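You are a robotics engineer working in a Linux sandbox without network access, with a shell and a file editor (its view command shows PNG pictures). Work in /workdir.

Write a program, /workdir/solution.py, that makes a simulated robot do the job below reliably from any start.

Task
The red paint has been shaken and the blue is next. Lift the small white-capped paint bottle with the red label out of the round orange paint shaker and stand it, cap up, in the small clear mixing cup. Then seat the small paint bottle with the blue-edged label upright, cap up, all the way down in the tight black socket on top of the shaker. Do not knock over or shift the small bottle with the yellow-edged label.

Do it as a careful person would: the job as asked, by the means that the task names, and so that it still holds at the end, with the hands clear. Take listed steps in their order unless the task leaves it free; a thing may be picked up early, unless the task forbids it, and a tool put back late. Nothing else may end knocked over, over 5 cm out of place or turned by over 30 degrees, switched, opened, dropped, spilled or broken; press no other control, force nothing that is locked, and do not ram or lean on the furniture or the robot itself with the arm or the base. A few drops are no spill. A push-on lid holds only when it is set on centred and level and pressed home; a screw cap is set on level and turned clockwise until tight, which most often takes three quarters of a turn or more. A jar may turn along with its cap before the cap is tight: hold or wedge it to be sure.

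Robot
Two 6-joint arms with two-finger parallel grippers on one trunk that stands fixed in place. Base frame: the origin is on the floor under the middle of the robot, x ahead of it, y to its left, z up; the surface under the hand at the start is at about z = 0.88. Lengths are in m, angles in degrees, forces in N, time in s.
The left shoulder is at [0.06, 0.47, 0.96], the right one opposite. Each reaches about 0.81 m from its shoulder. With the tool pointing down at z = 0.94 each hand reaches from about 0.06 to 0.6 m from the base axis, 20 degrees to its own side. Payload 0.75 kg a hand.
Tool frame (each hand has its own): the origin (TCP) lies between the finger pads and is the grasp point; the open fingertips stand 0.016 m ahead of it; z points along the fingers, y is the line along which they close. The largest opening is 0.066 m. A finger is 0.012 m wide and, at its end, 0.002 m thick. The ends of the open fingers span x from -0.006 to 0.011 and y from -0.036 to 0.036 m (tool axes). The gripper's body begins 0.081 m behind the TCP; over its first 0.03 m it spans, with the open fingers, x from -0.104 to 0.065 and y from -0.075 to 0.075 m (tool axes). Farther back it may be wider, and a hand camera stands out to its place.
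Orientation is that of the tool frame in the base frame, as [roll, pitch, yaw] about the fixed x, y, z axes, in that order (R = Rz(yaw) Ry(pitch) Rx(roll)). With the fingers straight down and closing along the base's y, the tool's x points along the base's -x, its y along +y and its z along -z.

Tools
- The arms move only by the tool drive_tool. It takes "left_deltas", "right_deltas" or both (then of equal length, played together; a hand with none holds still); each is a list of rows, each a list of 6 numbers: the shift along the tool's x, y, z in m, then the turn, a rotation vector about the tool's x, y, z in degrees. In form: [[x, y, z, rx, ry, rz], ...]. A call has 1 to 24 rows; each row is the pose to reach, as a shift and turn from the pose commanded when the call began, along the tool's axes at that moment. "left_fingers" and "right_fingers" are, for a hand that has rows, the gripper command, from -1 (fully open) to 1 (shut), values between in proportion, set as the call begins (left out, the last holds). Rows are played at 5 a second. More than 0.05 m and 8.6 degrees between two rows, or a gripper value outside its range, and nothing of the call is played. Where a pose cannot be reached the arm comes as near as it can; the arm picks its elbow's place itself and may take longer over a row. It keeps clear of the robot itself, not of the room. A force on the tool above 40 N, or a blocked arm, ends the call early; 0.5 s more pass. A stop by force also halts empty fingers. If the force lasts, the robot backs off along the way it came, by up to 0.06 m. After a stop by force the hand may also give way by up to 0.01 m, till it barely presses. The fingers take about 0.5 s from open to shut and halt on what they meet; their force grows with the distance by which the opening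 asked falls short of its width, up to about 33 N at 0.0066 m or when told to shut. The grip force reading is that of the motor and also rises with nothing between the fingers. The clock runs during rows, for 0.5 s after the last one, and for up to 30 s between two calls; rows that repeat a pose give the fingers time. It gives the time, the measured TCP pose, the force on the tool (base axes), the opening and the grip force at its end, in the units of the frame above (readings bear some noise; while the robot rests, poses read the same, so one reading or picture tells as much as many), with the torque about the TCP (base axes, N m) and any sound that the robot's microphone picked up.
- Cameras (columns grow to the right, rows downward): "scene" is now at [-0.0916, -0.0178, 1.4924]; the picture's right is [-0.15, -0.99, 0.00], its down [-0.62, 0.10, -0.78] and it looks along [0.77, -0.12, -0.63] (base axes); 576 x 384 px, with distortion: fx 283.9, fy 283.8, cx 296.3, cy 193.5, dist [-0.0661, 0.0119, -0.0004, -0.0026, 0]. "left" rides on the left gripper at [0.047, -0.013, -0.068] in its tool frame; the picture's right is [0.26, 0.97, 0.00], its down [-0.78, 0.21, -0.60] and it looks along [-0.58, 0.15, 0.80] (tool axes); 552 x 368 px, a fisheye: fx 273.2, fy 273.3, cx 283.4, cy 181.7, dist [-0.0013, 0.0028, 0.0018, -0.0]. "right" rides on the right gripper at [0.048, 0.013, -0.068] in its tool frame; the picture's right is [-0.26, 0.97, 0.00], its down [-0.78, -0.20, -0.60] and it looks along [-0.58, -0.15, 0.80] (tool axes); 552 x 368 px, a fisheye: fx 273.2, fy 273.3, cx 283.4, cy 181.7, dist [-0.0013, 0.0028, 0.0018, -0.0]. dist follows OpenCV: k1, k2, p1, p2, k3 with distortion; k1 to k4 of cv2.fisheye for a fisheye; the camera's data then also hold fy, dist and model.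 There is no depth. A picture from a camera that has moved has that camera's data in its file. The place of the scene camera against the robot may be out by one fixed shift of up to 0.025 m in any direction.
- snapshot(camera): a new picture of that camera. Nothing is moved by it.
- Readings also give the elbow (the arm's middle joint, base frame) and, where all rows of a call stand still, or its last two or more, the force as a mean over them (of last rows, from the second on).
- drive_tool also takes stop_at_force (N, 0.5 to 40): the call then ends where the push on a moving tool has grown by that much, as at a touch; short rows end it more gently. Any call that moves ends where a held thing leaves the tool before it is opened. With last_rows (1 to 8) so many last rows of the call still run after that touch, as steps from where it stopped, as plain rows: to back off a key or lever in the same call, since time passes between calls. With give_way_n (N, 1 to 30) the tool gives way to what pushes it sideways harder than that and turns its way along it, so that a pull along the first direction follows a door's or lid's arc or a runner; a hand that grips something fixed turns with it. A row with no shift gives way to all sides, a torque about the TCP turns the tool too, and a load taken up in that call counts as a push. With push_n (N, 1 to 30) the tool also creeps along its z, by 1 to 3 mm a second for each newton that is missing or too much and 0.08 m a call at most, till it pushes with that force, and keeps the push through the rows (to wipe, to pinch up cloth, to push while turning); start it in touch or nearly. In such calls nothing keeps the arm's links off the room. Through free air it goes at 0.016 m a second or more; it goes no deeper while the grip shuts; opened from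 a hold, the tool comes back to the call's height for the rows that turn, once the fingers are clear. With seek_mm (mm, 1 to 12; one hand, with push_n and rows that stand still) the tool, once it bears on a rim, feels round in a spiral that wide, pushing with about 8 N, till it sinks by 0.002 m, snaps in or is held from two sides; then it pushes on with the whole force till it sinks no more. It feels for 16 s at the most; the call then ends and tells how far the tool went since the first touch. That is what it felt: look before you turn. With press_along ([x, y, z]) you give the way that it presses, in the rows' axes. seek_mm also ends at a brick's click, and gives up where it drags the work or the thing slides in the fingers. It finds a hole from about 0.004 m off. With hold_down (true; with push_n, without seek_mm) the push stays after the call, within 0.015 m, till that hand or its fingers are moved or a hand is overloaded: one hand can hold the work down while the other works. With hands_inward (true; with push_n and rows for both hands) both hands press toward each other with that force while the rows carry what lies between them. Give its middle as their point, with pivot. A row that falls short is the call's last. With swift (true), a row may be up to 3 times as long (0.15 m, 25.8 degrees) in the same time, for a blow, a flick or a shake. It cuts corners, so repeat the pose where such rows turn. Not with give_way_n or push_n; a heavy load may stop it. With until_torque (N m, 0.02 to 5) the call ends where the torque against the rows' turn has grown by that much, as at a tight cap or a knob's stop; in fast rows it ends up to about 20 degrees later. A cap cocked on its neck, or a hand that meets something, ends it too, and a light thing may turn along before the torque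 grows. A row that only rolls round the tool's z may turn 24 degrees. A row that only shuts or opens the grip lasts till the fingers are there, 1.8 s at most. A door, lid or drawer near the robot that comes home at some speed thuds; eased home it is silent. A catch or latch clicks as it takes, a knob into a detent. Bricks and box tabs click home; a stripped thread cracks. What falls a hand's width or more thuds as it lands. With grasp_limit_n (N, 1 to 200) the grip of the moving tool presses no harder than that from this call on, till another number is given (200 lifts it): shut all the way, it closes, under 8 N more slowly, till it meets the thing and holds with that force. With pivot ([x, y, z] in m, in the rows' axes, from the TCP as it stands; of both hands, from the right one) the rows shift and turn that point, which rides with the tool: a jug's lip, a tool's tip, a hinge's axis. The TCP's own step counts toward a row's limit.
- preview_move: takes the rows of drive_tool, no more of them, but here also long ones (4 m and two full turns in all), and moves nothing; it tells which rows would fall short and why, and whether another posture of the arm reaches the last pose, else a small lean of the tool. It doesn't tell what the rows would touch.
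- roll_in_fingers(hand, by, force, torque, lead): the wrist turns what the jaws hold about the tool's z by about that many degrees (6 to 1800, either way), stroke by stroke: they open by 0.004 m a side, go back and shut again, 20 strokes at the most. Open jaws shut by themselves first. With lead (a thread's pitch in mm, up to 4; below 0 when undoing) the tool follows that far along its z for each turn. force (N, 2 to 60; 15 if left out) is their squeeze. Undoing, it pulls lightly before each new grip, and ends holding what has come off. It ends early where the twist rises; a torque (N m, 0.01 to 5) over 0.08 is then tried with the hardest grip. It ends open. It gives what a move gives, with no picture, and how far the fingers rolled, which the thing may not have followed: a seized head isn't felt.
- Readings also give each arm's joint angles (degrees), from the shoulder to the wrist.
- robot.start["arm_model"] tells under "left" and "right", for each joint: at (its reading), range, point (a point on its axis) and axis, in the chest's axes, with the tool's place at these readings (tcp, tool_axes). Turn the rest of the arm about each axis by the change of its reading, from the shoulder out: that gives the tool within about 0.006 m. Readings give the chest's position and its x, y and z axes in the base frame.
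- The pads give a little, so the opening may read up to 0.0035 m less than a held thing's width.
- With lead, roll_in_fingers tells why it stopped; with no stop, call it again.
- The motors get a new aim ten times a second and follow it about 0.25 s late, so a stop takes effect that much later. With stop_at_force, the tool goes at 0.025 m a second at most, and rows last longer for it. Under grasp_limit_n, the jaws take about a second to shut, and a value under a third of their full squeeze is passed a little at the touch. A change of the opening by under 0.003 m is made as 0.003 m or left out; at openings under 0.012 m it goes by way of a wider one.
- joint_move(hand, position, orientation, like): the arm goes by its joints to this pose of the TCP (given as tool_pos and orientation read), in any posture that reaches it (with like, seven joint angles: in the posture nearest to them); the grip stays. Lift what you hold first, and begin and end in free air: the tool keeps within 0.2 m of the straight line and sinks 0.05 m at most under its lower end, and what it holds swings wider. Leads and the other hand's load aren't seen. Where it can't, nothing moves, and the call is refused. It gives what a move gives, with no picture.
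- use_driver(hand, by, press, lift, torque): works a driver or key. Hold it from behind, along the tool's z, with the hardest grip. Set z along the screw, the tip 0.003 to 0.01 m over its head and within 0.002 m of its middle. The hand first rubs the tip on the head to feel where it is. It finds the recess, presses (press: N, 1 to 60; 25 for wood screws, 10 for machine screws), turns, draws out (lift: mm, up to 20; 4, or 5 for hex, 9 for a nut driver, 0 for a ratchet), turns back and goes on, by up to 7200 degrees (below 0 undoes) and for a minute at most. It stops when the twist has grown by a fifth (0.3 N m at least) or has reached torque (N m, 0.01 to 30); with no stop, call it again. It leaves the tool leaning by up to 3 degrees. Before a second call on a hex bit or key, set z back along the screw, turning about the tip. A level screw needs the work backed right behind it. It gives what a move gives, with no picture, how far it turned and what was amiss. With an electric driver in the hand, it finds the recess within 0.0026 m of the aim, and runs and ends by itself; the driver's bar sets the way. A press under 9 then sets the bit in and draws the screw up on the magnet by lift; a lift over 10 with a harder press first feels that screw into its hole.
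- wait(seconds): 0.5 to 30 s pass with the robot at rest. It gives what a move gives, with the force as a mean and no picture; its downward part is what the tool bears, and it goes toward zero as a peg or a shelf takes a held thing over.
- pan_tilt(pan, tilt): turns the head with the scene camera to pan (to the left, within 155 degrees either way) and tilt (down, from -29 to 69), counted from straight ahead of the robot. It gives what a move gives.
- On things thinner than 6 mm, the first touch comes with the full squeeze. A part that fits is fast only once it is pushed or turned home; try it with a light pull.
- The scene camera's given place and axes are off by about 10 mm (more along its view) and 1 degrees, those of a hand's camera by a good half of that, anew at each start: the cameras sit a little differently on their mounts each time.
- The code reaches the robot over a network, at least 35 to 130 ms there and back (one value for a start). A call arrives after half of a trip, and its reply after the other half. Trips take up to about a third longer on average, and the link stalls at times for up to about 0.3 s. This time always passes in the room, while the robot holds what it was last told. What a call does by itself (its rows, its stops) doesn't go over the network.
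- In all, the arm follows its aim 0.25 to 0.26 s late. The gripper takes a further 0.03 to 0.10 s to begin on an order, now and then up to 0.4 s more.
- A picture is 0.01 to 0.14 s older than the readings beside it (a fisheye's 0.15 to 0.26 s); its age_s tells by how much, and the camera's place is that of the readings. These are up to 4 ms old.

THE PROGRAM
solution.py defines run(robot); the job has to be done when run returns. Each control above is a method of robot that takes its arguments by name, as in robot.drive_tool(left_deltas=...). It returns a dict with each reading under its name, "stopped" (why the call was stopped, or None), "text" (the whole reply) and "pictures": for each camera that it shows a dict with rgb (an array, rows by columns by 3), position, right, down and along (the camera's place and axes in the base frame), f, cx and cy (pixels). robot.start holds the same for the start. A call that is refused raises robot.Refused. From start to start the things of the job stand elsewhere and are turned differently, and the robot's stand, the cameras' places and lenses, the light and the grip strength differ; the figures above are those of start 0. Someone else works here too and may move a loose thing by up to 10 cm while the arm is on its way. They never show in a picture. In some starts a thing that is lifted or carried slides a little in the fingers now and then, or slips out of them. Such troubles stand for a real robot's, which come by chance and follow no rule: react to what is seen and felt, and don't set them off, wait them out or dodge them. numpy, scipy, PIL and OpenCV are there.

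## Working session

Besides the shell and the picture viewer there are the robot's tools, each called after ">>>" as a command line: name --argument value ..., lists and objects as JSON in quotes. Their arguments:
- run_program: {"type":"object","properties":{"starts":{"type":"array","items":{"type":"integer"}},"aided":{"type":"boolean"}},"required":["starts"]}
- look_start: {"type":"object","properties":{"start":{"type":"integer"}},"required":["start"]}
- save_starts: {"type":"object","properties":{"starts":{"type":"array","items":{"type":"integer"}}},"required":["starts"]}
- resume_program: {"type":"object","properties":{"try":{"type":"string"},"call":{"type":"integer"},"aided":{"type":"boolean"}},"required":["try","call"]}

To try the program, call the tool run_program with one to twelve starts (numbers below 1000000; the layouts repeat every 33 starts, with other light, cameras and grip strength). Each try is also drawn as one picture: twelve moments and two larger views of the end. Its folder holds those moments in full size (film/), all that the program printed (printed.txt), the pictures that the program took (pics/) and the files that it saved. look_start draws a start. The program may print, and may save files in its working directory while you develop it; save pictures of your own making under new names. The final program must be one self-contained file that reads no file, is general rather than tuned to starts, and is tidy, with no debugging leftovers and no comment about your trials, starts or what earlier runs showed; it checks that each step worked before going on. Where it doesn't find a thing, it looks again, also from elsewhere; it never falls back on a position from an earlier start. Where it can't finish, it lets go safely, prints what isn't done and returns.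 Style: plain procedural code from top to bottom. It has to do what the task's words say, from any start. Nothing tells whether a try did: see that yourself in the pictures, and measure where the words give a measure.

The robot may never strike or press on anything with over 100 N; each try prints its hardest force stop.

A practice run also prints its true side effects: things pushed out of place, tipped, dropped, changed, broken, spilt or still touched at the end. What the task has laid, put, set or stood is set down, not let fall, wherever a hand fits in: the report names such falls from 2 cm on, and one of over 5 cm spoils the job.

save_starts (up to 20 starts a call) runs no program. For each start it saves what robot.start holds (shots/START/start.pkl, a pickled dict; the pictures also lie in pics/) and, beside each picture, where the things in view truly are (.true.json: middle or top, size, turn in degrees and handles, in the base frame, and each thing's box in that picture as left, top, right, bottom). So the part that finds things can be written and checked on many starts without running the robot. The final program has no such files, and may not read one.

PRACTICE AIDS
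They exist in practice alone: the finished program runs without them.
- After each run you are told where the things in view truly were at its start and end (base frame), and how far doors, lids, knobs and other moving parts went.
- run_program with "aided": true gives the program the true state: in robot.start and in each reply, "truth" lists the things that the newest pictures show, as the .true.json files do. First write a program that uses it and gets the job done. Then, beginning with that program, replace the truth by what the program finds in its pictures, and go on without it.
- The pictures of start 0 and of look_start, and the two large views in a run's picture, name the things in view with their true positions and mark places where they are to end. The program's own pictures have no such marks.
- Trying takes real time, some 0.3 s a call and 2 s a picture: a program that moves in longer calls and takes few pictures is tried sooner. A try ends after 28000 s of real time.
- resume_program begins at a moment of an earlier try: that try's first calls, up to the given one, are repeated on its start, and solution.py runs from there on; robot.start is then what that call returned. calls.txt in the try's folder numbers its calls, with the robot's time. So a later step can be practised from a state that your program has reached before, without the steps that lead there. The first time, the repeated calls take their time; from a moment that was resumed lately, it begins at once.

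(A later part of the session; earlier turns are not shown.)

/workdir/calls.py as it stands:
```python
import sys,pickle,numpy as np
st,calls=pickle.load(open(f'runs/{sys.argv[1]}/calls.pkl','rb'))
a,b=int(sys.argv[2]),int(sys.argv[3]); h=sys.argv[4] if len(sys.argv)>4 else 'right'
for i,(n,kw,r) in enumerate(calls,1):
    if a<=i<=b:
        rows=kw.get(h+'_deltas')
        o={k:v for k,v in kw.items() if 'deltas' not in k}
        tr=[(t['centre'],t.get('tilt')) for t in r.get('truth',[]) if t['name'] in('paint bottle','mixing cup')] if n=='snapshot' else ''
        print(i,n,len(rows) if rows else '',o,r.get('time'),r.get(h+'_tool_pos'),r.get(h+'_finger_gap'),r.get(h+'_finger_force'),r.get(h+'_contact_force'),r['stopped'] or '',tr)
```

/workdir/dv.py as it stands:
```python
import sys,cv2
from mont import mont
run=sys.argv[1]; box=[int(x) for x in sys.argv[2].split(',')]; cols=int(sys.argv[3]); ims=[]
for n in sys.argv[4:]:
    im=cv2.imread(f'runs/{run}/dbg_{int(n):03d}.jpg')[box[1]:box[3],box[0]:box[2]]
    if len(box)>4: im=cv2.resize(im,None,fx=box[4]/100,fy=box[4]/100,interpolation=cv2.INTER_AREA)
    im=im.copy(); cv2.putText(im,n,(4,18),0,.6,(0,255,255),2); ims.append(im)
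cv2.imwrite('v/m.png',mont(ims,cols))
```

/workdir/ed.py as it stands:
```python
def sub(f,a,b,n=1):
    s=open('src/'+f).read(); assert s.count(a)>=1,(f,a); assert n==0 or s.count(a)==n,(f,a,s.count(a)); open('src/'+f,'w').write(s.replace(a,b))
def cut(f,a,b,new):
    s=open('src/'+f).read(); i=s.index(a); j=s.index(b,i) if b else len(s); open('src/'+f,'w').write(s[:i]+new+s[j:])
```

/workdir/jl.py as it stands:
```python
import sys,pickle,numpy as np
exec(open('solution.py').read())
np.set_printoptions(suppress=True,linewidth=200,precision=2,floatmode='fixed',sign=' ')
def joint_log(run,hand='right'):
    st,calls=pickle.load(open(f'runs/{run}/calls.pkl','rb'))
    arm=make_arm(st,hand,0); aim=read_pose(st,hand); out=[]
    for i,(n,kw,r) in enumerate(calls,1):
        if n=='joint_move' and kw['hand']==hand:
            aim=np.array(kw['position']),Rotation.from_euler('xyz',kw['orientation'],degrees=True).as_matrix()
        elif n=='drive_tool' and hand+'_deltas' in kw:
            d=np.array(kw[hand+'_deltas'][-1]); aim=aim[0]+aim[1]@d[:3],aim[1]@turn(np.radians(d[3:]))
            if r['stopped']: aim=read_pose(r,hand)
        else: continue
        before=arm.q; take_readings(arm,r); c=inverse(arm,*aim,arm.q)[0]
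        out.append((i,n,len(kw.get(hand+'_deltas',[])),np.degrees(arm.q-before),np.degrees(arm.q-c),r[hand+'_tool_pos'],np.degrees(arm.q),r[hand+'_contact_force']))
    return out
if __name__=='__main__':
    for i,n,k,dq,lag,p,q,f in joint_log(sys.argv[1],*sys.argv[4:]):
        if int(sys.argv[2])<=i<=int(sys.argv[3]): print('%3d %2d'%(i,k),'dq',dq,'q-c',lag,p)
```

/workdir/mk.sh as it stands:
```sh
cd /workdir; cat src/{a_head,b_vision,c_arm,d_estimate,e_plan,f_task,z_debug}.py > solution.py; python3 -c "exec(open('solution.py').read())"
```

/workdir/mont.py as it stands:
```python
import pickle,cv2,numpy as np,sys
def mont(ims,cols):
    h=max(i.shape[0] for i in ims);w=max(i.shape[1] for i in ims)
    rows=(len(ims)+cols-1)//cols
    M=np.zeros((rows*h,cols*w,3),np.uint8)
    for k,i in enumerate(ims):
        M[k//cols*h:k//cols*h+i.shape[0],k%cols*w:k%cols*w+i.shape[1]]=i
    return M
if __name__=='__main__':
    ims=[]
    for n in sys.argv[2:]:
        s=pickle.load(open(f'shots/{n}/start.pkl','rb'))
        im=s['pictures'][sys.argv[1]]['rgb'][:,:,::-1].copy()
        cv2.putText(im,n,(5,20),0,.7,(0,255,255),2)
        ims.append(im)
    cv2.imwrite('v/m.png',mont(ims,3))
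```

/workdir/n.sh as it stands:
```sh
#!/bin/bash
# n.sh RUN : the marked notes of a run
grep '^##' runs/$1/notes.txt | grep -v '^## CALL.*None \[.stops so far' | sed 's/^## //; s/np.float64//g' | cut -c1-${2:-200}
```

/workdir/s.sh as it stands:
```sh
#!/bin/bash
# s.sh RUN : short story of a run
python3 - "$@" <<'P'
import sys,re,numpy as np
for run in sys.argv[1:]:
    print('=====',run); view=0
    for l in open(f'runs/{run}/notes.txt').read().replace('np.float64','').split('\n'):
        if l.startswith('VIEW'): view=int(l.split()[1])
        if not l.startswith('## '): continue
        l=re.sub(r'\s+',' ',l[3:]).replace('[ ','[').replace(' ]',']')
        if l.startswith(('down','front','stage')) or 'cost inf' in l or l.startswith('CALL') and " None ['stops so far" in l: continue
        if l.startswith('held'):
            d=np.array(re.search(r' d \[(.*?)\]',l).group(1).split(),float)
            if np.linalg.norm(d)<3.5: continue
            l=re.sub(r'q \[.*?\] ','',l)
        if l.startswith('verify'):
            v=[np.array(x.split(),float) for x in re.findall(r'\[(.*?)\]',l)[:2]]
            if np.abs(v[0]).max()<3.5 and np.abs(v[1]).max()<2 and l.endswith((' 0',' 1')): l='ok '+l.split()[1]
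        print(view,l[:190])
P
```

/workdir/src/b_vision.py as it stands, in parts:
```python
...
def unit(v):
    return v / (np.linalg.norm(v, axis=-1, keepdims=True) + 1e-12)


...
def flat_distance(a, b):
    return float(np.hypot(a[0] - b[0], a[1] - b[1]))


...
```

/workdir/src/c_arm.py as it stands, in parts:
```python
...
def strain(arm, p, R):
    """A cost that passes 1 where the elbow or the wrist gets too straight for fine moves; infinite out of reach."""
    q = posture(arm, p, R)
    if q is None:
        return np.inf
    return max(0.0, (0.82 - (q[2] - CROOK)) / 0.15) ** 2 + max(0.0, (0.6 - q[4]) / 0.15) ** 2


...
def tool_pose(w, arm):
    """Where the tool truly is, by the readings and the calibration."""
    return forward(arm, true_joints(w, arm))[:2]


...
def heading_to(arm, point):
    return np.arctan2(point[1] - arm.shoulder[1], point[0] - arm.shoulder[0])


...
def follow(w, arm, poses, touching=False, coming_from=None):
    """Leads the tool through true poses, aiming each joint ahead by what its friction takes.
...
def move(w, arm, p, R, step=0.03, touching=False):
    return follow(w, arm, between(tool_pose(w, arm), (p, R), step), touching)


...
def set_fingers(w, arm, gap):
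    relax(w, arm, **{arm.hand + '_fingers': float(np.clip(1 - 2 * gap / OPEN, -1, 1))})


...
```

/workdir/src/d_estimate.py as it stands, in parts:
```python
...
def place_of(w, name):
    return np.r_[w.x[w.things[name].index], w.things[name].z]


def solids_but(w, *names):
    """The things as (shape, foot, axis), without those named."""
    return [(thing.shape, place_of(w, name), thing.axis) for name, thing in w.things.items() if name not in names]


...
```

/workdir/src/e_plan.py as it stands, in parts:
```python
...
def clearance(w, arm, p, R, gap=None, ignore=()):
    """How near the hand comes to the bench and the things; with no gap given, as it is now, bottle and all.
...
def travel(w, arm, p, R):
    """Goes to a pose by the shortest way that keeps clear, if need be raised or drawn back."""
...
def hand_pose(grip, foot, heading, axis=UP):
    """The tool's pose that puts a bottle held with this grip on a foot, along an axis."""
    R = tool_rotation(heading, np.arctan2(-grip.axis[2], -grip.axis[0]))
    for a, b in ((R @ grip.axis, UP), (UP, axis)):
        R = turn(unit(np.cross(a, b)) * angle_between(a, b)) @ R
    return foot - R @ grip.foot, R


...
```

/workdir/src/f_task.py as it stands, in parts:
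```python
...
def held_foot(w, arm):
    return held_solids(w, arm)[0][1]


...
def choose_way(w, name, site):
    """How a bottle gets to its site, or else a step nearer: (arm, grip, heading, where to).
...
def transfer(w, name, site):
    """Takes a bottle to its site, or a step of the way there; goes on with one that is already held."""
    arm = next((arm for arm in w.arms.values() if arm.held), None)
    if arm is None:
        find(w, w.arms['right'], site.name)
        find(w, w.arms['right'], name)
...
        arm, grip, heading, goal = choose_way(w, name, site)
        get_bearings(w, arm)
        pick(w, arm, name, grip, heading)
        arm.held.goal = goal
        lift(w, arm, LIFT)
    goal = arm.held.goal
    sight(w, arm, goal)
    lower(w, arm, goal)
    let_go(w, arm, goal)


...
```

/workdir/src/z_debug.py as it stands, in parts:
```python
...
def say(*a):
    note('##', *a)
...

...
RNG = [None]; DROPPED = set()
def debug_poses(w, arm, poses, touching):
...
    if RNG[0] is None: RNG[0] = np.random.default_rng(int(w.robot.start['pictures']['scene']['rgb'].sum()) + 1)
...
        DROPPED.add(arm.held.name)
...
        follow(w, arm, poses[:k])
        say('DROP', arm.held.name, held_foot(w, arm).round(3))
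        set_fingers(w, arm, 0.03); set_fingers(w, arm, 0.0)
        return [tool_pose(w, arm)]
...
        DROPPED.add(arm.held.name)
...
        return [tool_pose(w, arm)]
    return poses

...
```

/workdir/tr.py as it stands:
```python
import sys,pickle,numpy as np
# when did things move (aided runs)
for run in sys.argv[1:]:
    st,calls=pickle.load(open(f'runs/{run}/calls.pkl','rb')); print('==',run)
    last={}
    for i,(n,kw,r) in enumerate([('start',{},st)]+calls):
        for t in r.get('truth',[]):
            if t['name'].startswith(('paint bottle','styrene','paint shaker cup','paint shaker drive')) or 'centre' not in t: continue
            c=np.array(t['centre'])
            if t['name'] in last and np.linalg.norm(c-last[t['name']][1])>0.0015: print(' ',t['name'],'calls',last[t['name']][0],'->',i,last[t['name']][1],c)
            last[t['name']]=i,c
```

```bash
cd /workdir && python3 - <<'P'
from ed import *
cut('z_debug.py','DROP = True',None,'''MODE = 'tip'
RNG = [None]; DROPPED = set()
def debug_poses(w, arm, poses, touching):
    """practice only: upsets each bottle once"""
    if RNG[0] is None: RNG[0] = np.random.default_rng(int(w.robot.start['pictures']['scene']['rgb'].sum()) + 1)
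    rng = RNG[0]
    if MODE == 'drop' and arm.held and arm.held.name not in DROPPED and len(poses) > 6 and not touching:
        DROPPED.add(arm.held.name)
        k = int(len(poses) * rng.uniform(0.25, 0.8))
        follow(w, arm, poses[:k])
        say('DROP', arm.held.name, held_foot(w, arm).round(3))
        set_fingers(w, arm, 0.03); set_fingers(w, arm, 0.0)
        return [tool_pose(w, arm)]
    if MODE == 'tip' and arm.held and arm.held.name not in DROPPED and len(poses) > 6 and not touching:
        DROPPED.add(arm.held.name)
        s = place_of(w, 'shaker')
        for _ in range(3000):
            foot = s + [rng.uniform(-.16, -.02), rng.uniform(-.04, .14), 0.01]; a = rng.uniform(0, 6.28); d = np.array([np.cos(a), np.sin(a), 0])
            if not all(flat_distance(foot + t * d, f) > sh.profile[:, 1].max() + .018 for sh, f, _ in solids_but(w) for t in (0, .03, .06, .085)): continue
            if (foot + .09 * d)[0] < w.bench.front + .03: continue
            pose = hand_pose(arm.held, foot, heading_to(arm, foot), unit(UP + .5 * d))
            if strain(arm, *pose) < 3 and clearance(w, arm, *pose, 0.03) > 0.01: break
        else: return poses
        travel(w, arm, pose[0] + .03 * UP, pose[1]); move(w, arm, *pose)
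        say('TIP', arm.held.name, held_foot(w, arm).round(3), d.round(2))
        set_fingers(w, arm, 0.03); move(w, arm, pose[0] - .05 * pose[1][:, 2], pose[1]); set_fingers(w, arm, 0.0)
        return [tool_pose(w, arm)]
    return poses

def debug_move(w, name):
    if MODE == 'move' and name in w.things and name in ('cup', 'blue') and name not in DROPPED:
        DROPPED.add(name); rng = RNG[0]
        for _ in range(3000):
            a = rng.uniform(0, 6.28); d = rng.uniform(.03, .1) * np.array([np.cos(a), np.sin(a), 0]); p = place_of(w, name) + d
            if p[0] > w.bench.front + .04 and all(flat_distance(p, f) > sh.profile[:, 1].max() + .05 for sh, f, _ in solids_but(w, name)): break
        w.x[w.things[name].index] += d[:2]
        say('FAKE', name, d.round(3))
''')
sub('f_task.py',"        arm, grip, heading, goal = choose_way(w, name, site)\n","        debug_move(w, 'cup' if name == 'red' else name)  # DEBUG\n        arm, grip, heading, goal = choose_way(w, name, site)\n")
P
bash mk.sh
```

```text
(no output)
```

>>> run_program --starts '[19,20,26]' --aided true

```text
start 19: the program ran to its end; ended at 920 s after 508 calls; force stops 10, the hardest at 43 N; side effects: none; picture: runs/016_start19/film.png
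truly, at the start (base frame, m): paint bottle middle [0.48, -0.15, 0.988], turned 90.0 degrees; funnel cup top [0.36, -0.001, 0.884], turned 103.0 degrees; paint bottle middle [0.365, -0.15, 0.917], turned -90.0 degrees; vortex cup top [0.48, -0.15, 0.951], turned -90.0 degrees; paint bottle middle [0.365, -0.21, 0.917], turned -90.0 degrees; paint bottle cap middle [0.365, -0.21, 0.946], turned -90.0 degrees; paint bottle cap middle [0.365, -0.15, 0.946], turned -90.0 degrees; paint bottle cap middle [0.48, -0.15, 1.017], turned 90.0 degrees; soap mould pattern middle [0.39, -0.3, 0.891], turned -90.0 degrees; desk sign blank middle [0.54, 0.4, 0.955], turned -90.0 degrees; vacuum former power switch middle [0.431, -0.43, 0.93], turned to -9.0 degrees (shut -9.0, open 9.0); paint shaker cup middle [0.48, -0.15, 0.952], slid to -0.0 (shut 0.0, open 0.004); spray booth power switch middle [0.414, 0.205, 1.243], turned to -9.0 degrees (shut -9.0, open 9.0); spray booth turntable middle [0.54, 0.4, 0.892], turned to -0.0 degrees (shut 0.0, open 360.0); paint shaker middle [0.48, -0.15, 0.911], turned -90.0 degrees; vacuum former frame middle [0.525, -0.52, 0.999], slid to -0.0 (shut 0.0, open 0.195)
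truly, at the end (base frame, m): paint bottle middle [0.362, 0.004, 0.921], turned 122.0 degrees; funnel cup top [0.362, 0.002, 0.884], turned 107.0 degrees; paint bottle middle [0.48, -0.15, 0.988], turned 101.0 degrees; vortex cup top [0.48, -0.15, 0.951], turned -90.0 degrees; paint bottle middle [0.365, -0.209, 0.917], turned -89.0 degrees; vacuum former power switch middle [0.431, -0.43, 0.93], turned to -9.0 degrees (shut -9.0, open 9.0); spray booth power switch middle [0.413, 0.205, 1.242], turned to -9.0 degrees (shut -9.0, open 9.0); paint bottle cap middle [0.365, -0.209, 0.946], turned -89.0 degrees; soap mould pattern middle [0.396, -0.296, 0.891], turned -92.0 degrees; vacuum former frame middle [0.525, -0.52, 0.999], slid to -0.0 (shut 0.0, open 0.195); vacuum former vacuum switch middle [0.431, -0.61, 0.93], turned to -9.0 degrees (shut -9.0, open 9.0); vacuum former middle [0.57, -0.52, 1.085], turned -90.0 degrees; vacuum former clamp ring middle [0.552, -0.548, 1.006], turned to -0.0 degrees (shut 0.0, open 92.0); paint bottle cap middle [0.48, -0.15, 1.017], turned 101.0 degrees; desk sign blank middle [0.54, 0.4, 0.954], turned -90.0 degrees; styrene sheet middle [0.57, -0.52, 1.29], turned -90.0 degrees
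truly, parts that move: vacuum former power switch turns from -9 (shut) to 9 (open) degrees: -9 at the start, -9 to -9 on the way, -9 at the end; paint shaker cup slides from 0 (shut) to 4 (open) mm: -0 at the start, -0 to 4 on the way, -0 at the end; spray booth power switch turns from -9 (shut) to 9 (open) degrees: -9 at the start, -9 to -9 on the way, -9 at the end; spray booth turntable turns from 0 (shut) to 360 (open) degrees: -0 at the start, -0 to -0 on the way, -0 at the end; vacuum former frame slides from 0 (shut) to 195 (open) mm: -0 at the start, -0 to -0 on the way, -0 at the end; vacuum former vacuum switch turns from -9 (shut) to 9 (open) degrees: -9 at the start, -9 to -9 on the way, -9 at the end; vacuum former clamp ring turns from 0 (shut) to 92 (open) degrees: -0 at the start, -0 to -0 on the way, -0 at the end; red paint can nozzle slides from 0 (shut) to 3 (open) mm: -0 at the start, -0 to -0 on the way, -0 at the end
Setback: the bottle slipped out of the fingers
Setback: the fingers missed the red bottle
Setback: the bottle slipped out of the fingers
Setback: the blue bottle is not where it was

start 20: the program ran to its end; ended at 154 s after 85 calls; force stops 0; side effects: none; picture: runs/016_start20/film.png
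truly, at the start (base frame, m): paint bottle middle [0.53, -0.15, 0.988], turned 90.0 degrees; funnel cup top [0.414, 0.023, 0.884], turned -170.0 degrees; paint bottle middle [0.415, -0.15, 0.917], turned -90.0 degrees; vortex cup top [0.53, -0.15, 0.951], turned -90.0 degrees; paint bottle middle [0.415, -0.21, 0.917], turned -90.0 degrees; paint bottle cap middle [0.415, -0.21, 0.946], turned -90.0 degrees; paint bottle cap middle [0.415, -0.15, 0.946], turned -90.0 degrees; paint bottle cap middle [0.53, -0.15, 1.017], turned 90.0 degrees; red paint can nozzle middle [0.5, 0.005, 1.07], slid to -0.0 (shut 0.0, open 0.003); paint shaker cup middle [0.53, -0.15, 0.952], slid to -0.0 (shut 0.0, open 0.004); soap mould pattern middle [0.44, -0.3, 0.891], turned -90.0 degrees; spray booth power switch middle [0.463, 0.205, 1.242], turned to -9.0 degrees (shut -9.0, open 9.0); paint shaker middle [0.53, -0.15, 0.911], turned -90.0 degrees; red paint can middle [0.5, 0.005, 0.97], turned -90.0 degrees; mixing cup middle [0.414, 0.023, 0.905], turned -170.0 degrees; primer can nozzle middle [0.5, 0.09, 1.07], slid to -0.0 (shut 0.0, open 0.003)
truly, at the end (base frame, m): paint bottle middle [0.505, -0.062, 0.892], turned 64.0 degrees; funnel cup top [0.414, 0.023, 0.884], turned -170.0 degrees; paint bottle middle [0.415, -0.15, 0.917], turned -90.0 degrees; vortex cup top [0.53, -0.15, 0.951], turned -90.0 degrees; paint bottle middle [0.415, -0.21, 0.917], turned -90.0 degrees; spray booth power switch middle [0.463, 0.205, 1.242], turned to -9.0 degrees (shut -9.0, open 9.0); vacuum former power switch middle [0.481, -0.43, 0.93], turned to -9.0 degrees (shut -9.0, open 9.0); paint bottle cap middle [0.415, -0.21, 0.946], turned -90.0 degrees; soap mould pattern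 middle [0.44, -0.3, 0.891], turned -90.0 degrees; paint bottle cap middle [0.415, -0.15, 0.946], turned -90.0 degrees; vacuum former vacuum switch middle [0.481, -0.61, 0.93], turned to -9.0 degrees (shut -9.0, open 9.0); vacuum former frame middle [0.575, -0.52, 0.999], slid to -0.0 (shut 0.0, open 0.195); vacuum former middle [0.62, -0.52, 1.085], turned -90.0 degrees; vacuum former clamp ring middle [0.602, -0.548, 1.006], turned to -0.0 degrees (shut 0.0, open 92.0); desk sign blank middle [0.59, 0.4, 0.954], turned -90.0 degrees; primer can nozzle middle [0.5, 0.09, 1.07], slid to -0.0 (shut 0.0, open 0.003)
truly, parts that move: red paint can nozzle slides from 0 (shut) to 3 (open) mm: -0 at the start, -0 to -0 on the way, -0 at the end; paint shaker cup slides from 0 (shut) to 4 (open) mm: -0 at the start, -0 to 0.2 on the way, -0 at the end; spray booth power switch turns from -9 (shut) to 9 (open) degrees: -9 at the start, -9 to -9 on the way, -9 at the end; primer can nozzle slides from 0 (shut) to 3 (open) mm: -0 at the start, -0 to -0 on the way, -0 at the end; spray booth turntable turns from 0 (shut) to 360 (open) degrees: 0 at the start, 0 to 0 on the way, 0 at the end; vacuum former power switch turns from -9 (shut) to 9 (open) degrees: -9 at the start, -9 to -9 on the way, -9 at the end; vacuum former vacuum switch turns from -9 (shut) to 9 (open) degrees: -9 at the start, -9 to -9 on the way, -9 at the end; vacuum former frame slides from 0 (shut) to 195 (open) mm: -0 at the start, -0 to -0 on the way, -0 at the end
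Setback: the bottle slipped out of the fingers
Setback: no arm can take the red bottle to the cup
Setback: no arm can take the red bottle to the cup
Setback: no arm can take the red bottle to the cup
Setback: no arm can take the red bottle to the cup
Not done: the red bottle is not in the cup.
Not done: the blue bottle is not in the shaker.

start 26: the program ran to its end; ended at 702 s after 406 calls; force stops 0; side effects: none; picture: runs/016_start26/film.png
truly, at the start (base frame, m): paint bottle middle [0.53, -0.1, 0.988], turned 90.0 degrees; funnel cup top [0.389, 0.052, 0.884], turned 87.0 degrees; paint bottle middle [0.415, -0.1, 0.917], turned -90.0 degrees; vortex cup top [0.53, -0.1, 0.951], turned -90.0 degrees; paint bottle middle [0.415, -0.16, 0.917], turned -90.0 degrees; red paint can nozzle middle [0.5, 0.055, 1.07], slid to -0.0 (shut 0.0, open 0.003); paint bottle cap middle [0.415, -0.16, 0.946], turned -90.0 degrees; primer can nozzle middle [0.5, 0.14, 1.07], slid to -0.0 (shut 0.0, open 0.003); paint bottle cap middle [0.415, -0.1, 0.946], turned -90.0 degrees; mixing cup middle [0.389, 0.052, 0.905], turned 87.0 degrees; spray booth power switch middle [0.463, 0.255, 1.242], turned to -9.0 degrees (shut -9.0, open 9.0); red paint can middle [0.5, 0.055, 0.97], turned -90.0 degrees; primer can middle [0.5, 0.14, 0.97], turned -90.0 degrees; paint bottle cap middle [0.53, -0.1, 1.017], turned 90.0 degrees; soap mould pattern middle [0.44, -0.25, 0.891], turned -90.0 degrees; paint shaker cup middle [0.53, -0.1, 0.952], slid to -0.0 (shut 0.0, open 0.004)
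truly, at the end (base frame, m): paint bottle middle [0.39, 0.055, 0.921], turned 169.0 degrees; funnel cup top [0.389, 0.052, 0.884], turned 87.0 degrees; paint bottle middle [0.53, -0.1, 0.988], turned 122.0 degrees; vortex cup top [0.53, -0.1, 0.951], turned -90.0 degrees; paint bottle middle [0.415, -0.16, 0.917], turned -90.0 degrees; spray booth power switch middle [0.463, 0.255, 1.242], turned to -9.0 degrees (shut -9.0, open 9.0); vacuum former power switch middle [0.481, -0.38, 0.93], turned to -9.0 degrees (shut -9.0, open 9.0); vacuum former vacuum switch middle [0.481, -0.56, 0.93], turned to -9.0 degrees (shut -9.0, open 9.0); soap mould pattern middle [0.44, -0.25, 0.891], turned -90.0 degrees; paint bottle cap middle [0.415, -0.16, 0.946], turned -90.0 degrees; vacuum former frame middle [0.575, -0.47, 0.999], slid to -0.0 (shut 0.0, open 0.195); primer can nozzle middle [0.5, 0.14, 1.07], slid to -0.0 (shut 0.0, open 0.003); vacuum former clamp ring middle [0.602, -0.498, 1.006], turned to -0.0 degrees (shut 0.0, open 92.0); vacuum former middle [0.62, -0.47, 1.085], turned -90.0 degrees; styrene sheet middle [0.62, -0.47, 1.29], turned -90.0 degrees; styrene sheet middle [0.62, -0.47, 1.291], turned -87.0 degrees
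truly, parts that move: red paint can nozzle slides from 0 (shut) to 3 (open) mm: -0 at the start, -0 to -0 on the way, -0 at the end; primer can nozzle slides from 0 (shut) to 3 (open) mm: -0 at the start, -0 to -0 on the way, -0 at the end; spray booth power switch turns from -9 (shut) to 9 (open) degrees: -9 at the start, -9 to -9 on the way, -9 at the end; paint shaker cup slides from 0 (shut) to 4 (open) mm: -0 at the start, -0 to 2.5 on the way, -0 at the end; vacuum former power switch turns from -9 (shut) to 9 (open) degrees: -9 at the start, -9 to -9 on the way, -9 at the end; vacuum former vacuum switch turns from -9 (shut) to 9 (open) degrees: -9 at the start, -9 to -9 on the way, -9 at the end; vacuum former frame slides from 0 (shut) to 195 (open) mm: -0 at the start, -0 to -0 on the way, -0 at the end; vacuum former clamp ring turns from 0 (shut) to 92 (open) degrees: -0 at the start, -0 to -0 on the way, -0 at the end
Setback: the bottle slipped out of the fingers
Setback: the bottle slipped out of the fingers
Setback: the bottle slipped out of the fingers
```

```bash
cd /workdir && ./s.sh 016_start19 016_start20 016_start26
```

```text
===== 016_start19
4 plan red right cost 0.0 of 17 1 pitch 63 hang 0.071 swing 0 from [0.478 -0.145 0.951] [0. 0. 1.] to cup [0.36 0. 0.88] [0. 0. 1.]
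7 pick red miss [0.6 0.3 0.7] gap 0.0156 shifted [0.6 -0.4 0.3] TRUE [0.48, -0.15, 0.988] tilt 1 [0.479 -0.145 0.988]
8 TIP red [0.405 -0.081 0.889] [0.94 0.35 0.]
8 TROUBLE the bottle slipped out of the fingers
12 plan red right cost 11.7 of 8 11 pitch -165 hang 0.012 swing 145 from [0.4 -0.085 0.893] [0.94 0.33 0.] to bench [0.3 -0.26 0.89] [1. 0. 0.]
15 pick red miss [0.1 0.8 1.2] gap 0.0245 shifted [0.8 0.7 0.5] TRUE [0.437, -0.077, 0.892] tilt 90 [0.435 -0.072 0.893]
21 plan red right cost 6.7 of 36 2 pitch 40 hang 0.071 swing -41 from [0.301 -0.256 0.893] [1. 0.01 -0.] to bench [0.34 -0.26 0.88] [0. 0. 1.]
24 CALL 113 drive_tool 231.9 stopped in row 3 (right hand): the force on the tool passed its limit at 40 N (the readings are from after the stop); the commanded pose is now the measured one ['s
24 CALL 115 drive_tool 234.1 stopped in row 3 (right hand): the force on the tool passed its limit at 40 N (the readings are from after the stop); the commanded pose is now the measured one ['s
24 CALL 117 drive_tool 236.2 stopped in row 3 (right hand): the force on the tool passed its limit at 40 N (the readings are from after the stop); the commanded pose is now the measured one ['s
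24 CALL 120 drive_tool 239.5 stopped in row 3 (right hand): the force on the tool passed its limit at 40 N (the readings are from after the stop); the commanded pose is now the measured one ['s
24 CALL 122 drive_tool 241.7 stopped in row 3 (right hand): the force on the tool passed its limit at 40 N (the readings are from after the stop); the commanded pose is now the measured one ['s
24 CALL 124 drive_tool 243.8 stopped in row 3 (right hand): the force on the tool passed its limit at 40 N (the readings are from after the stop); the commanded pose is now the measured one ['s
24 CALL 126 drive_tool 245.9 stopped in row 3 (right hand): the force on the tool passed its limit at 40 N (the readings are from after the stop); the commanded pose is now the measured one ['s
24 CALL 130 drive_tool 250.0 stopped in row 2 (right hand): the force on the tool passed its limit at 40 N (the readings are from after the stop); the commanded pose is now the measured one ['s
24 CALL 132 drive_tool 252.1 stopped in row 3 (right hand): the force on the tool passed its limit at 40 N (the readings are from after the stop); the commanded pose is now the measured one ['s
24 CALL 134 drive_tool 254.3 stopped in row 3 (right hand): the force on the tool passed its limit at 43 N (the readings are from after the stop); the commanded pose is now the measured one ['s
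24 pick red miss [-3.4 -1.2 -20.1] gap 0.0 shifted [1.6 -2.1 0.1] TRUE [0.337, -0.247, 0.892] tilt 90 [0.34 -0.256 0.893]
24 TROUBLE the fingers missed the red bottle
31 plan red right cost 8.8 of 17 6 pitch -0 hang 0.018 swing -15 from [0.304 -0.259 0.893] [0.9 0.43 -0.] to bench [0.31 -0.38 0.89] [0.7 0.7 0.]
34 pick red miss [-0.3 -0.4 2.1] gap 0.0245 shifted [0.3 -0.7 0.4] TRUE [0.337, -0.247, 0.892] tilt 90 [0.337 -0.243 0.893]
40 plan red right cost 5.0 of 45 2 pitch 35 hang 0.071 swing 24 from [0.313 -0.377 0.893] [0.71 0.7 0.] to bench [0.34 -0.35 0.88] [0. 0. 1.]
43 pick red miss [0.8 0.2 0.4] gap 0.016 shifted [0.1 -0.3 0.3] TRUE [0.339, -0.355, 0.893] tilt 90 [0.341 -0.35 0.893]
49 plan red right cost 0.0 of 17 1 pitch 63 hang 0.071 swing 0 from [0.344 -0.349 0.88] [0. 0. 1.] to cup [0.36 0. 0.88] [0. 0. 1.]
52 pick red miss [-0.8 0.5 0.1] gap 0.016 shifted [-0.4 0.1 0.] TRUE [0.342, -0.353, 0.917] tilt 1 [0.343 -0.349 0.917]
59 ok red
60 ok red
62 plan blue right cost 0.5 of 27 1 pitch 68 hang 0.072 swing 20 from [0.365 -0.146 0.88] [0. 0. 1.] to shaker [0.48 -0.15 0.95] [0. 0. 1.]
65 pick blue miss [-0.5 0.4 -0.3] gap 0.0156 shifted [0.5 -0.5 0.2] TRUE [0.366, -0.15, 0.917] tilt 1 [0.365 -0.146 0.917]
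66 TIP blue [0.39 -0.122 0.888] [-0.77 0.64 0.]
66 TROUBLE the bottle slipped out of the fingers
69 plan blue right cost 13.6 of 1 9 pitch 165 hang 0.016 swing 277 from [0.412 -0.049 0.893] [-0.94 0.35 0.] to bench [0.4 -0.14 0.89] [-0.7 0.7 0.]
72 pick blue miss [-0.1 0.9 0.4] gap 0.0241 shifted [0.7 0.9 0.3] TRUE [0.379, -0.04, 0.892] tilt 90 [0.377 -0.036 0.893]
78 plan blue right cost 5.1 of 56 2 pitch 15 hang 0.072 swing 91 from [0.396 -0.139 0.893] [-0.71 0.7 0.] to bench [0.37 -0.11 0.88] [0. 0. 1.]
81 pick blue miss [-0.6 -0. 1.4] gap 0.016 shifted [-0.1 0.2 0.3] TRUE [0.372, -0.117, 0.892] tilt 90 [0.371 -0.114 0.893]
87 plan blue right cost 0.0 of 30 1 pitch 63 hang 0.071 swing 0 from [0.373 -0.109 0.88] [0. 0. 1.] to shaker [0.48 -0.14 0.95] [0. 0. 1.]
90 pick blue miss [-1.1 0.3 -0.1] gap 0.016 shifted [0.1 -0.2 0.] TRUE [0.375, -0.114, 0.917] tilt 1 [0.373 -0.109 0.917]
95 verify blue [-3.6 -5.5 -0.9] [4.1 6.5] TRUE [0.48, -0.15, 0.988] tilt 0
99 plan blue right cost 0.0 of 17 1 pitch 63 hang 0.071 swing 0 from [0.473 -0.149 0.951] [0.1 0.07 0.99] to shaker [0.48 -0.14 0.95] [0. 0. 1.]
101 TROUBLE the blue bottle is not where it was
102 ok blue
104 ok blue
===== 016_start20
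4 plan red right cost 0.1 of 17 1 pitch 58 hang 0.071 swing 0 from [0.53 -0.153 0.951] [0. 0. 1.] to cup [0.42 0.02 0.88] [0. 0. 1.]
7 pick red miss [-0.4 0.4 -0.5] gap 0.0158 shifted [-0.1 -0.3 -1.6] TRUE [0.53, -0.15, 0.988] tilt 1 [0.531 -0.154 0.988]
8 TIP red [0.48 -0.052 0.886] [0.92 -0.38 0.]
8 TROUBLE the bottle slipped out of the fingers
11 TROUBLE no arm can take the red bottle to the cup
13 TROUBLE no arm can take the red bottle to the cup
15 TROUBLE no arm can take the red bottle to the cup
17 TROUBLE no arm can take the red bottle to the cup
===== 016_start26
4 plan red right cost 0.2 of 18 1 pitch 55 hang 0.071 swing 0 from [0.521 -0.094 0.951] [0. 0. 1.] to cup [0.38 0.06 0.88] [0. 0. 1.]
7 pick red miss [0.4 -0.5 1.1] gap 0.0158 shifted [0.3 -0.1 0.5] TRUE [0.53, -0.1, 0.988] tilt 0 [0.522 -0.095 0.988]
8 TIP red [0.37 -0.006 0.889] [0.99 -0.15 0.]
8 TROUBLE the bottle slipped out of the fingers
11 plan red right cost 13.9 of 25 31 pitch -0 hang 0.018 swing -63 from [0.368 -0.007 0.893] [0.95 -0.31 -0.] to bench [0.52 -0.23 0.89] [-0.7 0.7 0.]
14 pick red miss [-0.1 0.7 1.8] gap 0.0239 shifted [0. -0.2 -0.1] TRUE [0.412, -0.024, 0.892] tilt 90 [0.403 -0.018 0.893]
20 plan red right cost 8.6 of 15 4 pitch 15 hang 0.072 swing 96 from [0.515 -0.231 0.893] [-0.71 0.7 0.] to bench [0.61 -0.2 0.88] [0. 0. 1.]
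23 pick red miss [0.4 0.2 0.4] gap 0.0161 shifted [-0.7 1.5 0.2] TRUE [0.497, -0.21, 0.893] tilt 90 [0.489 -0.205 0.893]
29 plan red right cost 0.8 of 17 1 pitch 55 hang 0.071 swing -30 from [0.609 -0.198 0.88] [0. 0. 1.] to cup [0.38 0.06 0.88] [0. 0. 1.]
32 pick red miss [0.7 0.6 0.6] gap 0.0158 shifted [0.5 0.7 1.7] TRUE [0.615, -0.203, 0.917] tilt 0 [0.607 -0.198 0.917]
34 held [40.3 0. 65.6] d [2.5 -0. 4.3] [56. -0.1] world [0.3856 -0.0168 0.9079] [-0.8 -0.6] TRUE [0.394, -0.023, 0.944] tilt 1
39 verify red [0.7 4. -1.6] [0.4 0.4] TRUE [0.39, 0.055, 0.921] tilt 0
40 ok red
42 plan blue right cost 1.1 of 29 1 pitch 58 hang 0.071 swing 30 from [0.406 -0.095 0.88] [0. 0. 1.] to shaker [0.52 -0.09 0.95] [0. 0. 1.]
45 pick blue miss [-0.1 -0.9 -0.6] gap 0.0158 shifted [0.1 0.3 0.2] TRUE [0.415, -0.1, 0.917] tilt 0 [0.407 -0.094 0.917]
46 TIP blue [0.416 -0.1 0.889] [-0.39 0.92 0.]
46 TROUBLE the bottle slipped out of the fingers
49 plan blue right cost 12.1 of 11 5 pitch -15 hang 0.068 swing 70 from [0.417 -0.095 0.887] [-0.44 0.9 0.03] to bench [0.43 -0.11 0.89] [-0.7 0.7 0.]
52 pick blue miss [0.1 -0.1 1.4] gap 0.0158 shifted [0.5 -0.2 1.2] TRUE [0.408, -0.071, 0.893] tilt 90 [0.398 -0.066 0.893]
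58 plan blue right cost 5.9 of 56 2 pitch 15 hang 0.072 swing 84 from [0.429 -0.107 0.893] [-0.7 0.71 0.] to bench [0.4 -0.08 0.88] [0. 0. 1.]
61 pick blue miss [-0.2 0.2 2.1] gap 0.0158 shifted [-0.2 0. -0.1] TRUE [0.412, -0.085, 0.892] tilt 90 [0.403 -0.08 0.893]
61 CALL 295 drive_tool 528.4 stopped in row 6 (right hand): the held thing left the tool; the commanded pose is now the measured one ['stopped in row 6 (right hand): the held thing left the too
61 TROUBLE the bottle slipped out of the fingers
64 plan blue right cost 5.9 of 56 2 pitch 15 hang 0.072 swing 82 from [0.427 -0.106 0.893] [-0.68 0.73 0.] to bench [0.4 -0.08 0.88] [0. 0. 1.]
67 pick blue miss [0.9 0.4 -0.6] gap 0.0158 shifted [-0.7 0.7 -0.6] TRUE [0.411, -0.084, 0.892] tilt 90 [0.402 -0.079 0.893]
73 plan blue right cost 0.6 of 31 1 pitch 58 hang 0.071 swing 20 from [0.403 -0.082 0.88] [0. 0. 1.] to shaker [0.52 -0.09 0.95] [0. 0. 1.]
76 pick blue miss [-1. -0.4 0.4] gap 0.0158 shifted [0. -0. 0.1] TRUE [0.412, -0.086, 0.917] tilt 1 [0.403 -0.082 0.917]
81 ok blue
82 ok blue
```

```bash
cd /workdir && python3 calls.py 016_start19 106 118 right | cut -c1-130; python3 jl.py 016_start19 106 114; python3 tr.py 016_start19 | cut -c1-200|head; grep -v '^##' runs/016_start19/notes.txt | awk '/^VIEW 93 /{f=1} /^VIEW 97 /{exit} f' | grep -E 'VIEW|blue' | cut -c1-170; python3 dv.py 016_start19 0,0,1104,736,45 4 21 22 23 24 94 95 96 97
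```

```text
106 drive_tool 4 {} 223.6 [0.3973, -0.2609, 0.9144] 0.0299 0.0 [21.1, 8.0, -0.2]  
107 drive_tool 2 {} 224.7 [0.3974, -0.2609, 0.9145] 0.0299 0.0 [-15.5, -6.1, -2.2]  
108 snapshot  {'camera': 'right'} None None None None None  [([0.339, -0.26, 0.892], 90), ([0.365, -0.15, 0.917], 0), ([0.365, -0.
109 drive_tool 4 {} 227.3 [0.3796, -0.2615, 0.9144] 0.0299 0.0 [20.9, 5.5, 23.8]  
110 drive_tool 2 {} 228.4 [0.3793, -0.2613, 0.9147] 0.0299 0.1 [12.1, 6.1, 8.0]  
111 snapshot  {'camera': 'right'} None None None None None  [([0.339, -0.26, 0.892], 90), ([0.365, -0.15, 0.917], 0), ([0.365, -0.
112 drive_tool 3 {} 230.7 [0.3787, -0.2615, 0.9143] 0.0303 0.7 [15.7, 2.2, 35.3]  
113 drive_tool 3 {} 231.9 [0.3779, -0.2612, 0.9146] 0.0299 0.0 [-3.3, -1.6, 1.2] stopped in row 3 (right hand): the force on the t
114 joint_move  {'hand': 'right', 'position': [0.3779, -0.2612, 0.9146], 'orientation': [-178.6, -37.9, 178.5], 'like': [25.5, 32.
115 drive_tool 3 {} 234.1 [0.377, -0.2612, 0.9147] 0.0299 0.1 [-3.4, -1.4, 1.6] stopped in row 3 (right hand): the force on the to
116 joint_move  {'hand': 'right', 'position': [0.377, -0.2612, 0.9147], 'orientation': [-178.5, -38.2, 178.4], 'like': [25.6, 32.1
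117 drive_tool 3 {} 236.2 [0.3765, -0.2612, 0.9146] 0.0299 0.0 [-3.1, -1.4, 2.6] stopped in row 3 (right hand): the force on the t
118 joint_move  {'hand': 'right', 'position': [0.3765, -0.2612, 0.9146], 'orientation': [-178.4, -38.4, 178.4], 'like': [25.6, 32.
106  4 dq [ 0.74 -1.82  9.82  0.36 -7.00 -0.78] q-c [-0.04  2.00  0.14 -0.36 -0.21  0.33] [0.3973, -0.2609, 0.9144]
107  2 dq [-0.00  0.01 -0.04 -0.00  0.03  0.00] q-c [ 0.07  0.86  0.44  0.01 -0.01 -0.13] [0.3974, -0.2609, 0.9145]
109  4 dq [ 0.47 -5.14  8.13  0.73 -5.79 -0.73] q-c [-0.62 -0.89 -0.57  0.08  0.68  0.78] [0.3796, -0.2615, 0.9144]
110  2 dq [ 0.02 -0.07  0.06  0.05 -0.01 -0.05] q-c [-0.05  0.49  0.41  0.14  0.08 -0.03] [0.3793, -0.2613, 0.9147]
112  3 dq [ 0.20 -0.01  0.06 -0.38  0.01 -0.17] q-c [-0.75 -2.62 -0.74  0.44  0.94  0.96] [0.3787, -0.2615, 0.9143]
113  3 dq [ 0.08  0.02 -0.01  0.04  0.19  0.06] q-c [ 0.00  0.00  0.00  0.00  0.00  0.00] [0.3779, -0.2612, 0.9146]
114  0 dq [-0.01 -0.02  0.01  0.05 -0.01  0.08] q-c [-0.01 -0.02  0.01  0.05 -0.01  0.08] [0.3779, -0.2611, 0.9147]
== 016_start19
  soap mould pattern calls 105 -> 106 [ 0.39  -0.3    0.891] [ 0.388 -0.3    0.891]
  soap mould pattern calls 108 -> 109 [ 0.388 -0.3    0.891] [ 0.37  -0.299  0.891]
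  soap mould pattern calls 118 -> 119 [ 0.367 -0.299  0.891] [ 0.372 -0.298  0.891]
  soap mould pattern calls 119 -> 120 [ 0.372 -0.298  0.891] [ 0.37  -0.298  0.891]
  soap mould pattern calls 127 -> 128 [ 0.368 -0.298  0.891] [ 0.373 -0.297  0.891]
  soap mould pattern calls 128 -> 129 [ 0.373 -0.297  0.891] [ 0.371 -0.297  0.891]
  soap mould pattern calls 135 -> 136 [ 0.369 -0.298  0.891] [ 0.374 -0.297  0.891]
  soap mould pattern calls 137 -> 138 [ 0.375 -0.296  0.891] [ 0.376 -0.283  0.891]
  soap mould pattern calls 139 -> 140 [ 0.376 -0.283  0.891] [ 0.376 -0.299  0.891]
VIEW 93 ['can 22', 'can 24', 'cup', 'shaker'] off [-0.   0.1 -0.2  1.6 -0.  -1.5]
VIEW 94 ['can 22', 'can 24', 'cup'] off [-0.   0.1 -0.2  1.7 -0.1 -1.6]
direct blue (np.float64(0.77), np.float64(0.84))
cand blue 0.0 score 0.43 [ 0.475 -0.149  0.951] 0.74 blue
VIEW 95 ['blue', 'can 24', 'cup', 'red', 'shaker'] off [-0.1  0.1 -0.2  1.6 -0.  -1.7]
direct blue (np.float64(0.63), np.float64(0.94))
cand blue 0.0 score 0.34 [ 0.476 -0.151  0.95 ] 0.49 blue
VIEW 96 ['can 22', 'can 24', 'shaker'] off [-0.1  0.2 -0.3  1.6 -0.1 -1.3]
direct blue (np.float64(0.66), np.float64(0.92))
cand blue 0.0 score 0.38 [ 0.476 -0.151  0.95 ] 0.68 blue
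```

View /workdir/v/m.png

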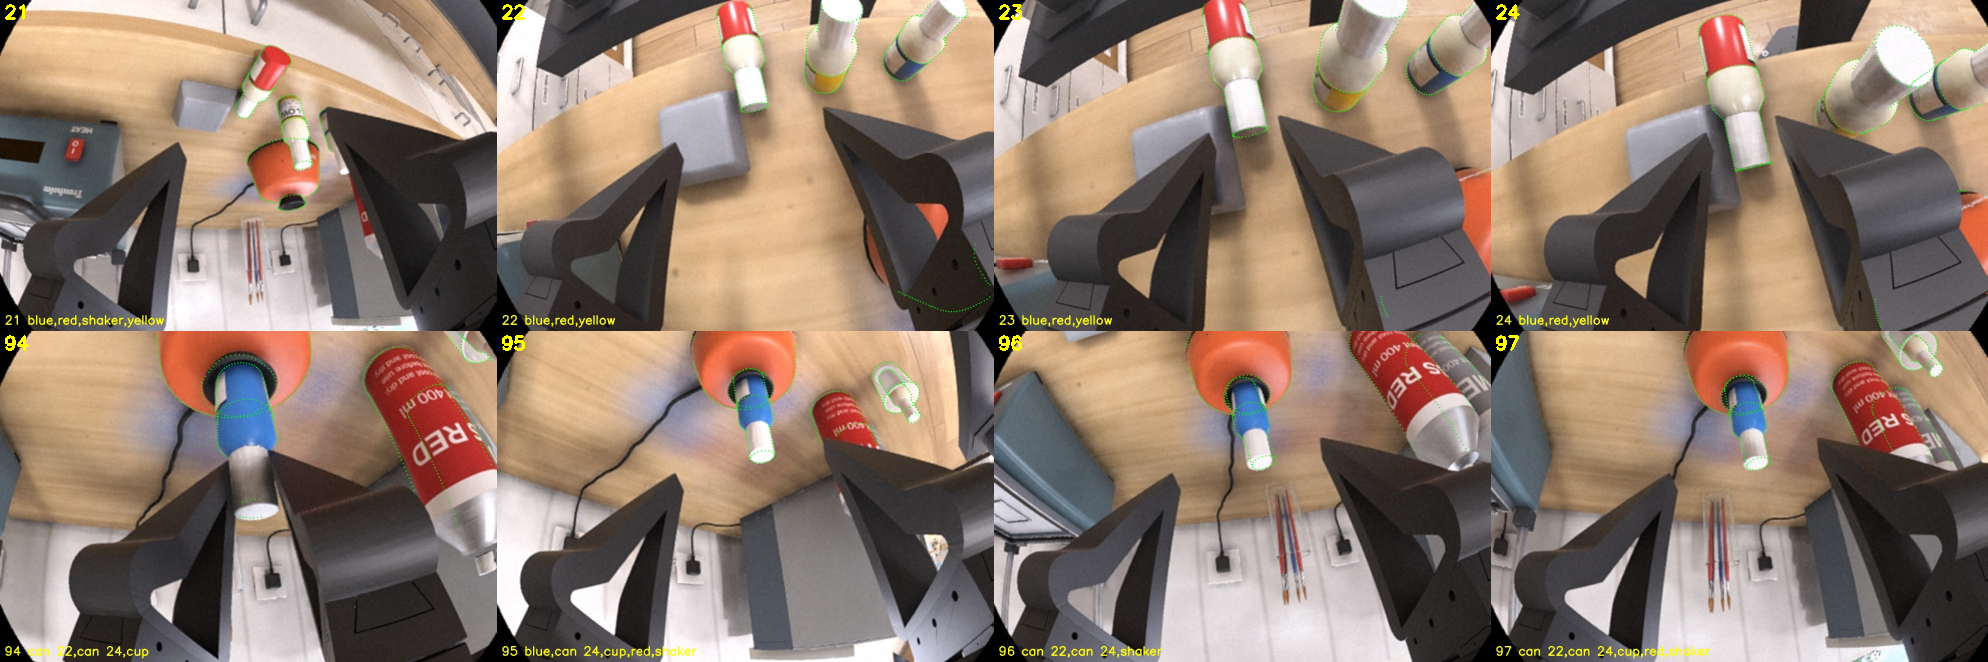

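```bash
cd /workdir && ./n.sh 016_start19 150 | grep -A14 'stage shaker' | head -16; python3 - <<'P'
import cv2,numpy as np,glob
def last(run,k): return sorted(glob.glob(f'runs/{run}/dbg_*.jpg'))[k]
fs=[f'runs/016_start19/dbg_{n:03d}.jpg' for n in (91,92,93,94)]+[last(r,-1) for r in ('016_start26','014_start25','014_start1','014_start16')]
ims=[cv2.resize(cv2.imread(f)[:460,300:800],None,fx=.6,fy=.6,interpolation=cv2.INTER_AREA) for f in fs]
cv2.imwrite('v/m.png',np.vstack([np.hstack(ims[:4]),np.hstack(ims[4:])]))
P
```

```text
stage shaker 0.0336093024169267 miss [-1.2  0.2 -2.2] True
held [31.2  0.5 64.2] d [ 0.  -0.1 -0. ] [62.7 -0.3] q [0.91] world [ 0.4808 -0.1448  0.9632] [-0.1  0.3] TRUE [0.482, -0.15, 1.0] tilt 0
stage shaker 0.014 miss [-0.4 -0.4 -0.8] True
down -0.001 [ 0.6  0.7 -2.5] [5.8, 4.3, 6.5]
down 0.001 [ 1.   0.6 -3.8] [6.5, 3.5, 9.0]
down 0.003 [ 1.7  1.4 -4.7] [6.8, 5.9, 6.9]
down 0.005 [ 2.3  1.6 -4.9] [9.6, 7.9, 9.3]
down 0.007 [ 2.6  2.1 -4.9] [10.3, 6.7, 15.7]
down 0.009 [ 2.5  2.  -5.2] [9.9, 9.1, 10.8]
held [34.5 -0.1 63.6] d [ 3.3 -0.6 -0.6] [56.8  0.1] q [0.7  0.58 0.59 0.59 0.5 ] world [ 0.4793 -0.1447  0.9452] [3.5 3.5] TRUE [0.481, -0.149, 0.984
verify blue [-3.6 -5.5 -0.9] [4.1 6.5] TRUE [0.48, -0.15, 0.988] tilt 0
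plan blue right cost 0.0 of 17 1 pitch 63 hang 0.071 swing 0 from [ 0.473 -0.149  0.951] [0.1  0.07 0.99] to shaker [ 0.48 -0.14  0.95] [0. 0. 1.]
TROUBLE the blue bottle is not where it was
verify blue [-0.9 -1.7 -0.2] [0.7 1.4] TRUE [0.48, -0.15, 0.988] tilt 0
verify blue [-1.3 -1.  -1. ] [1.7 1.2] TRUE [0.48, -0.15, 0.988] tilt 0
```

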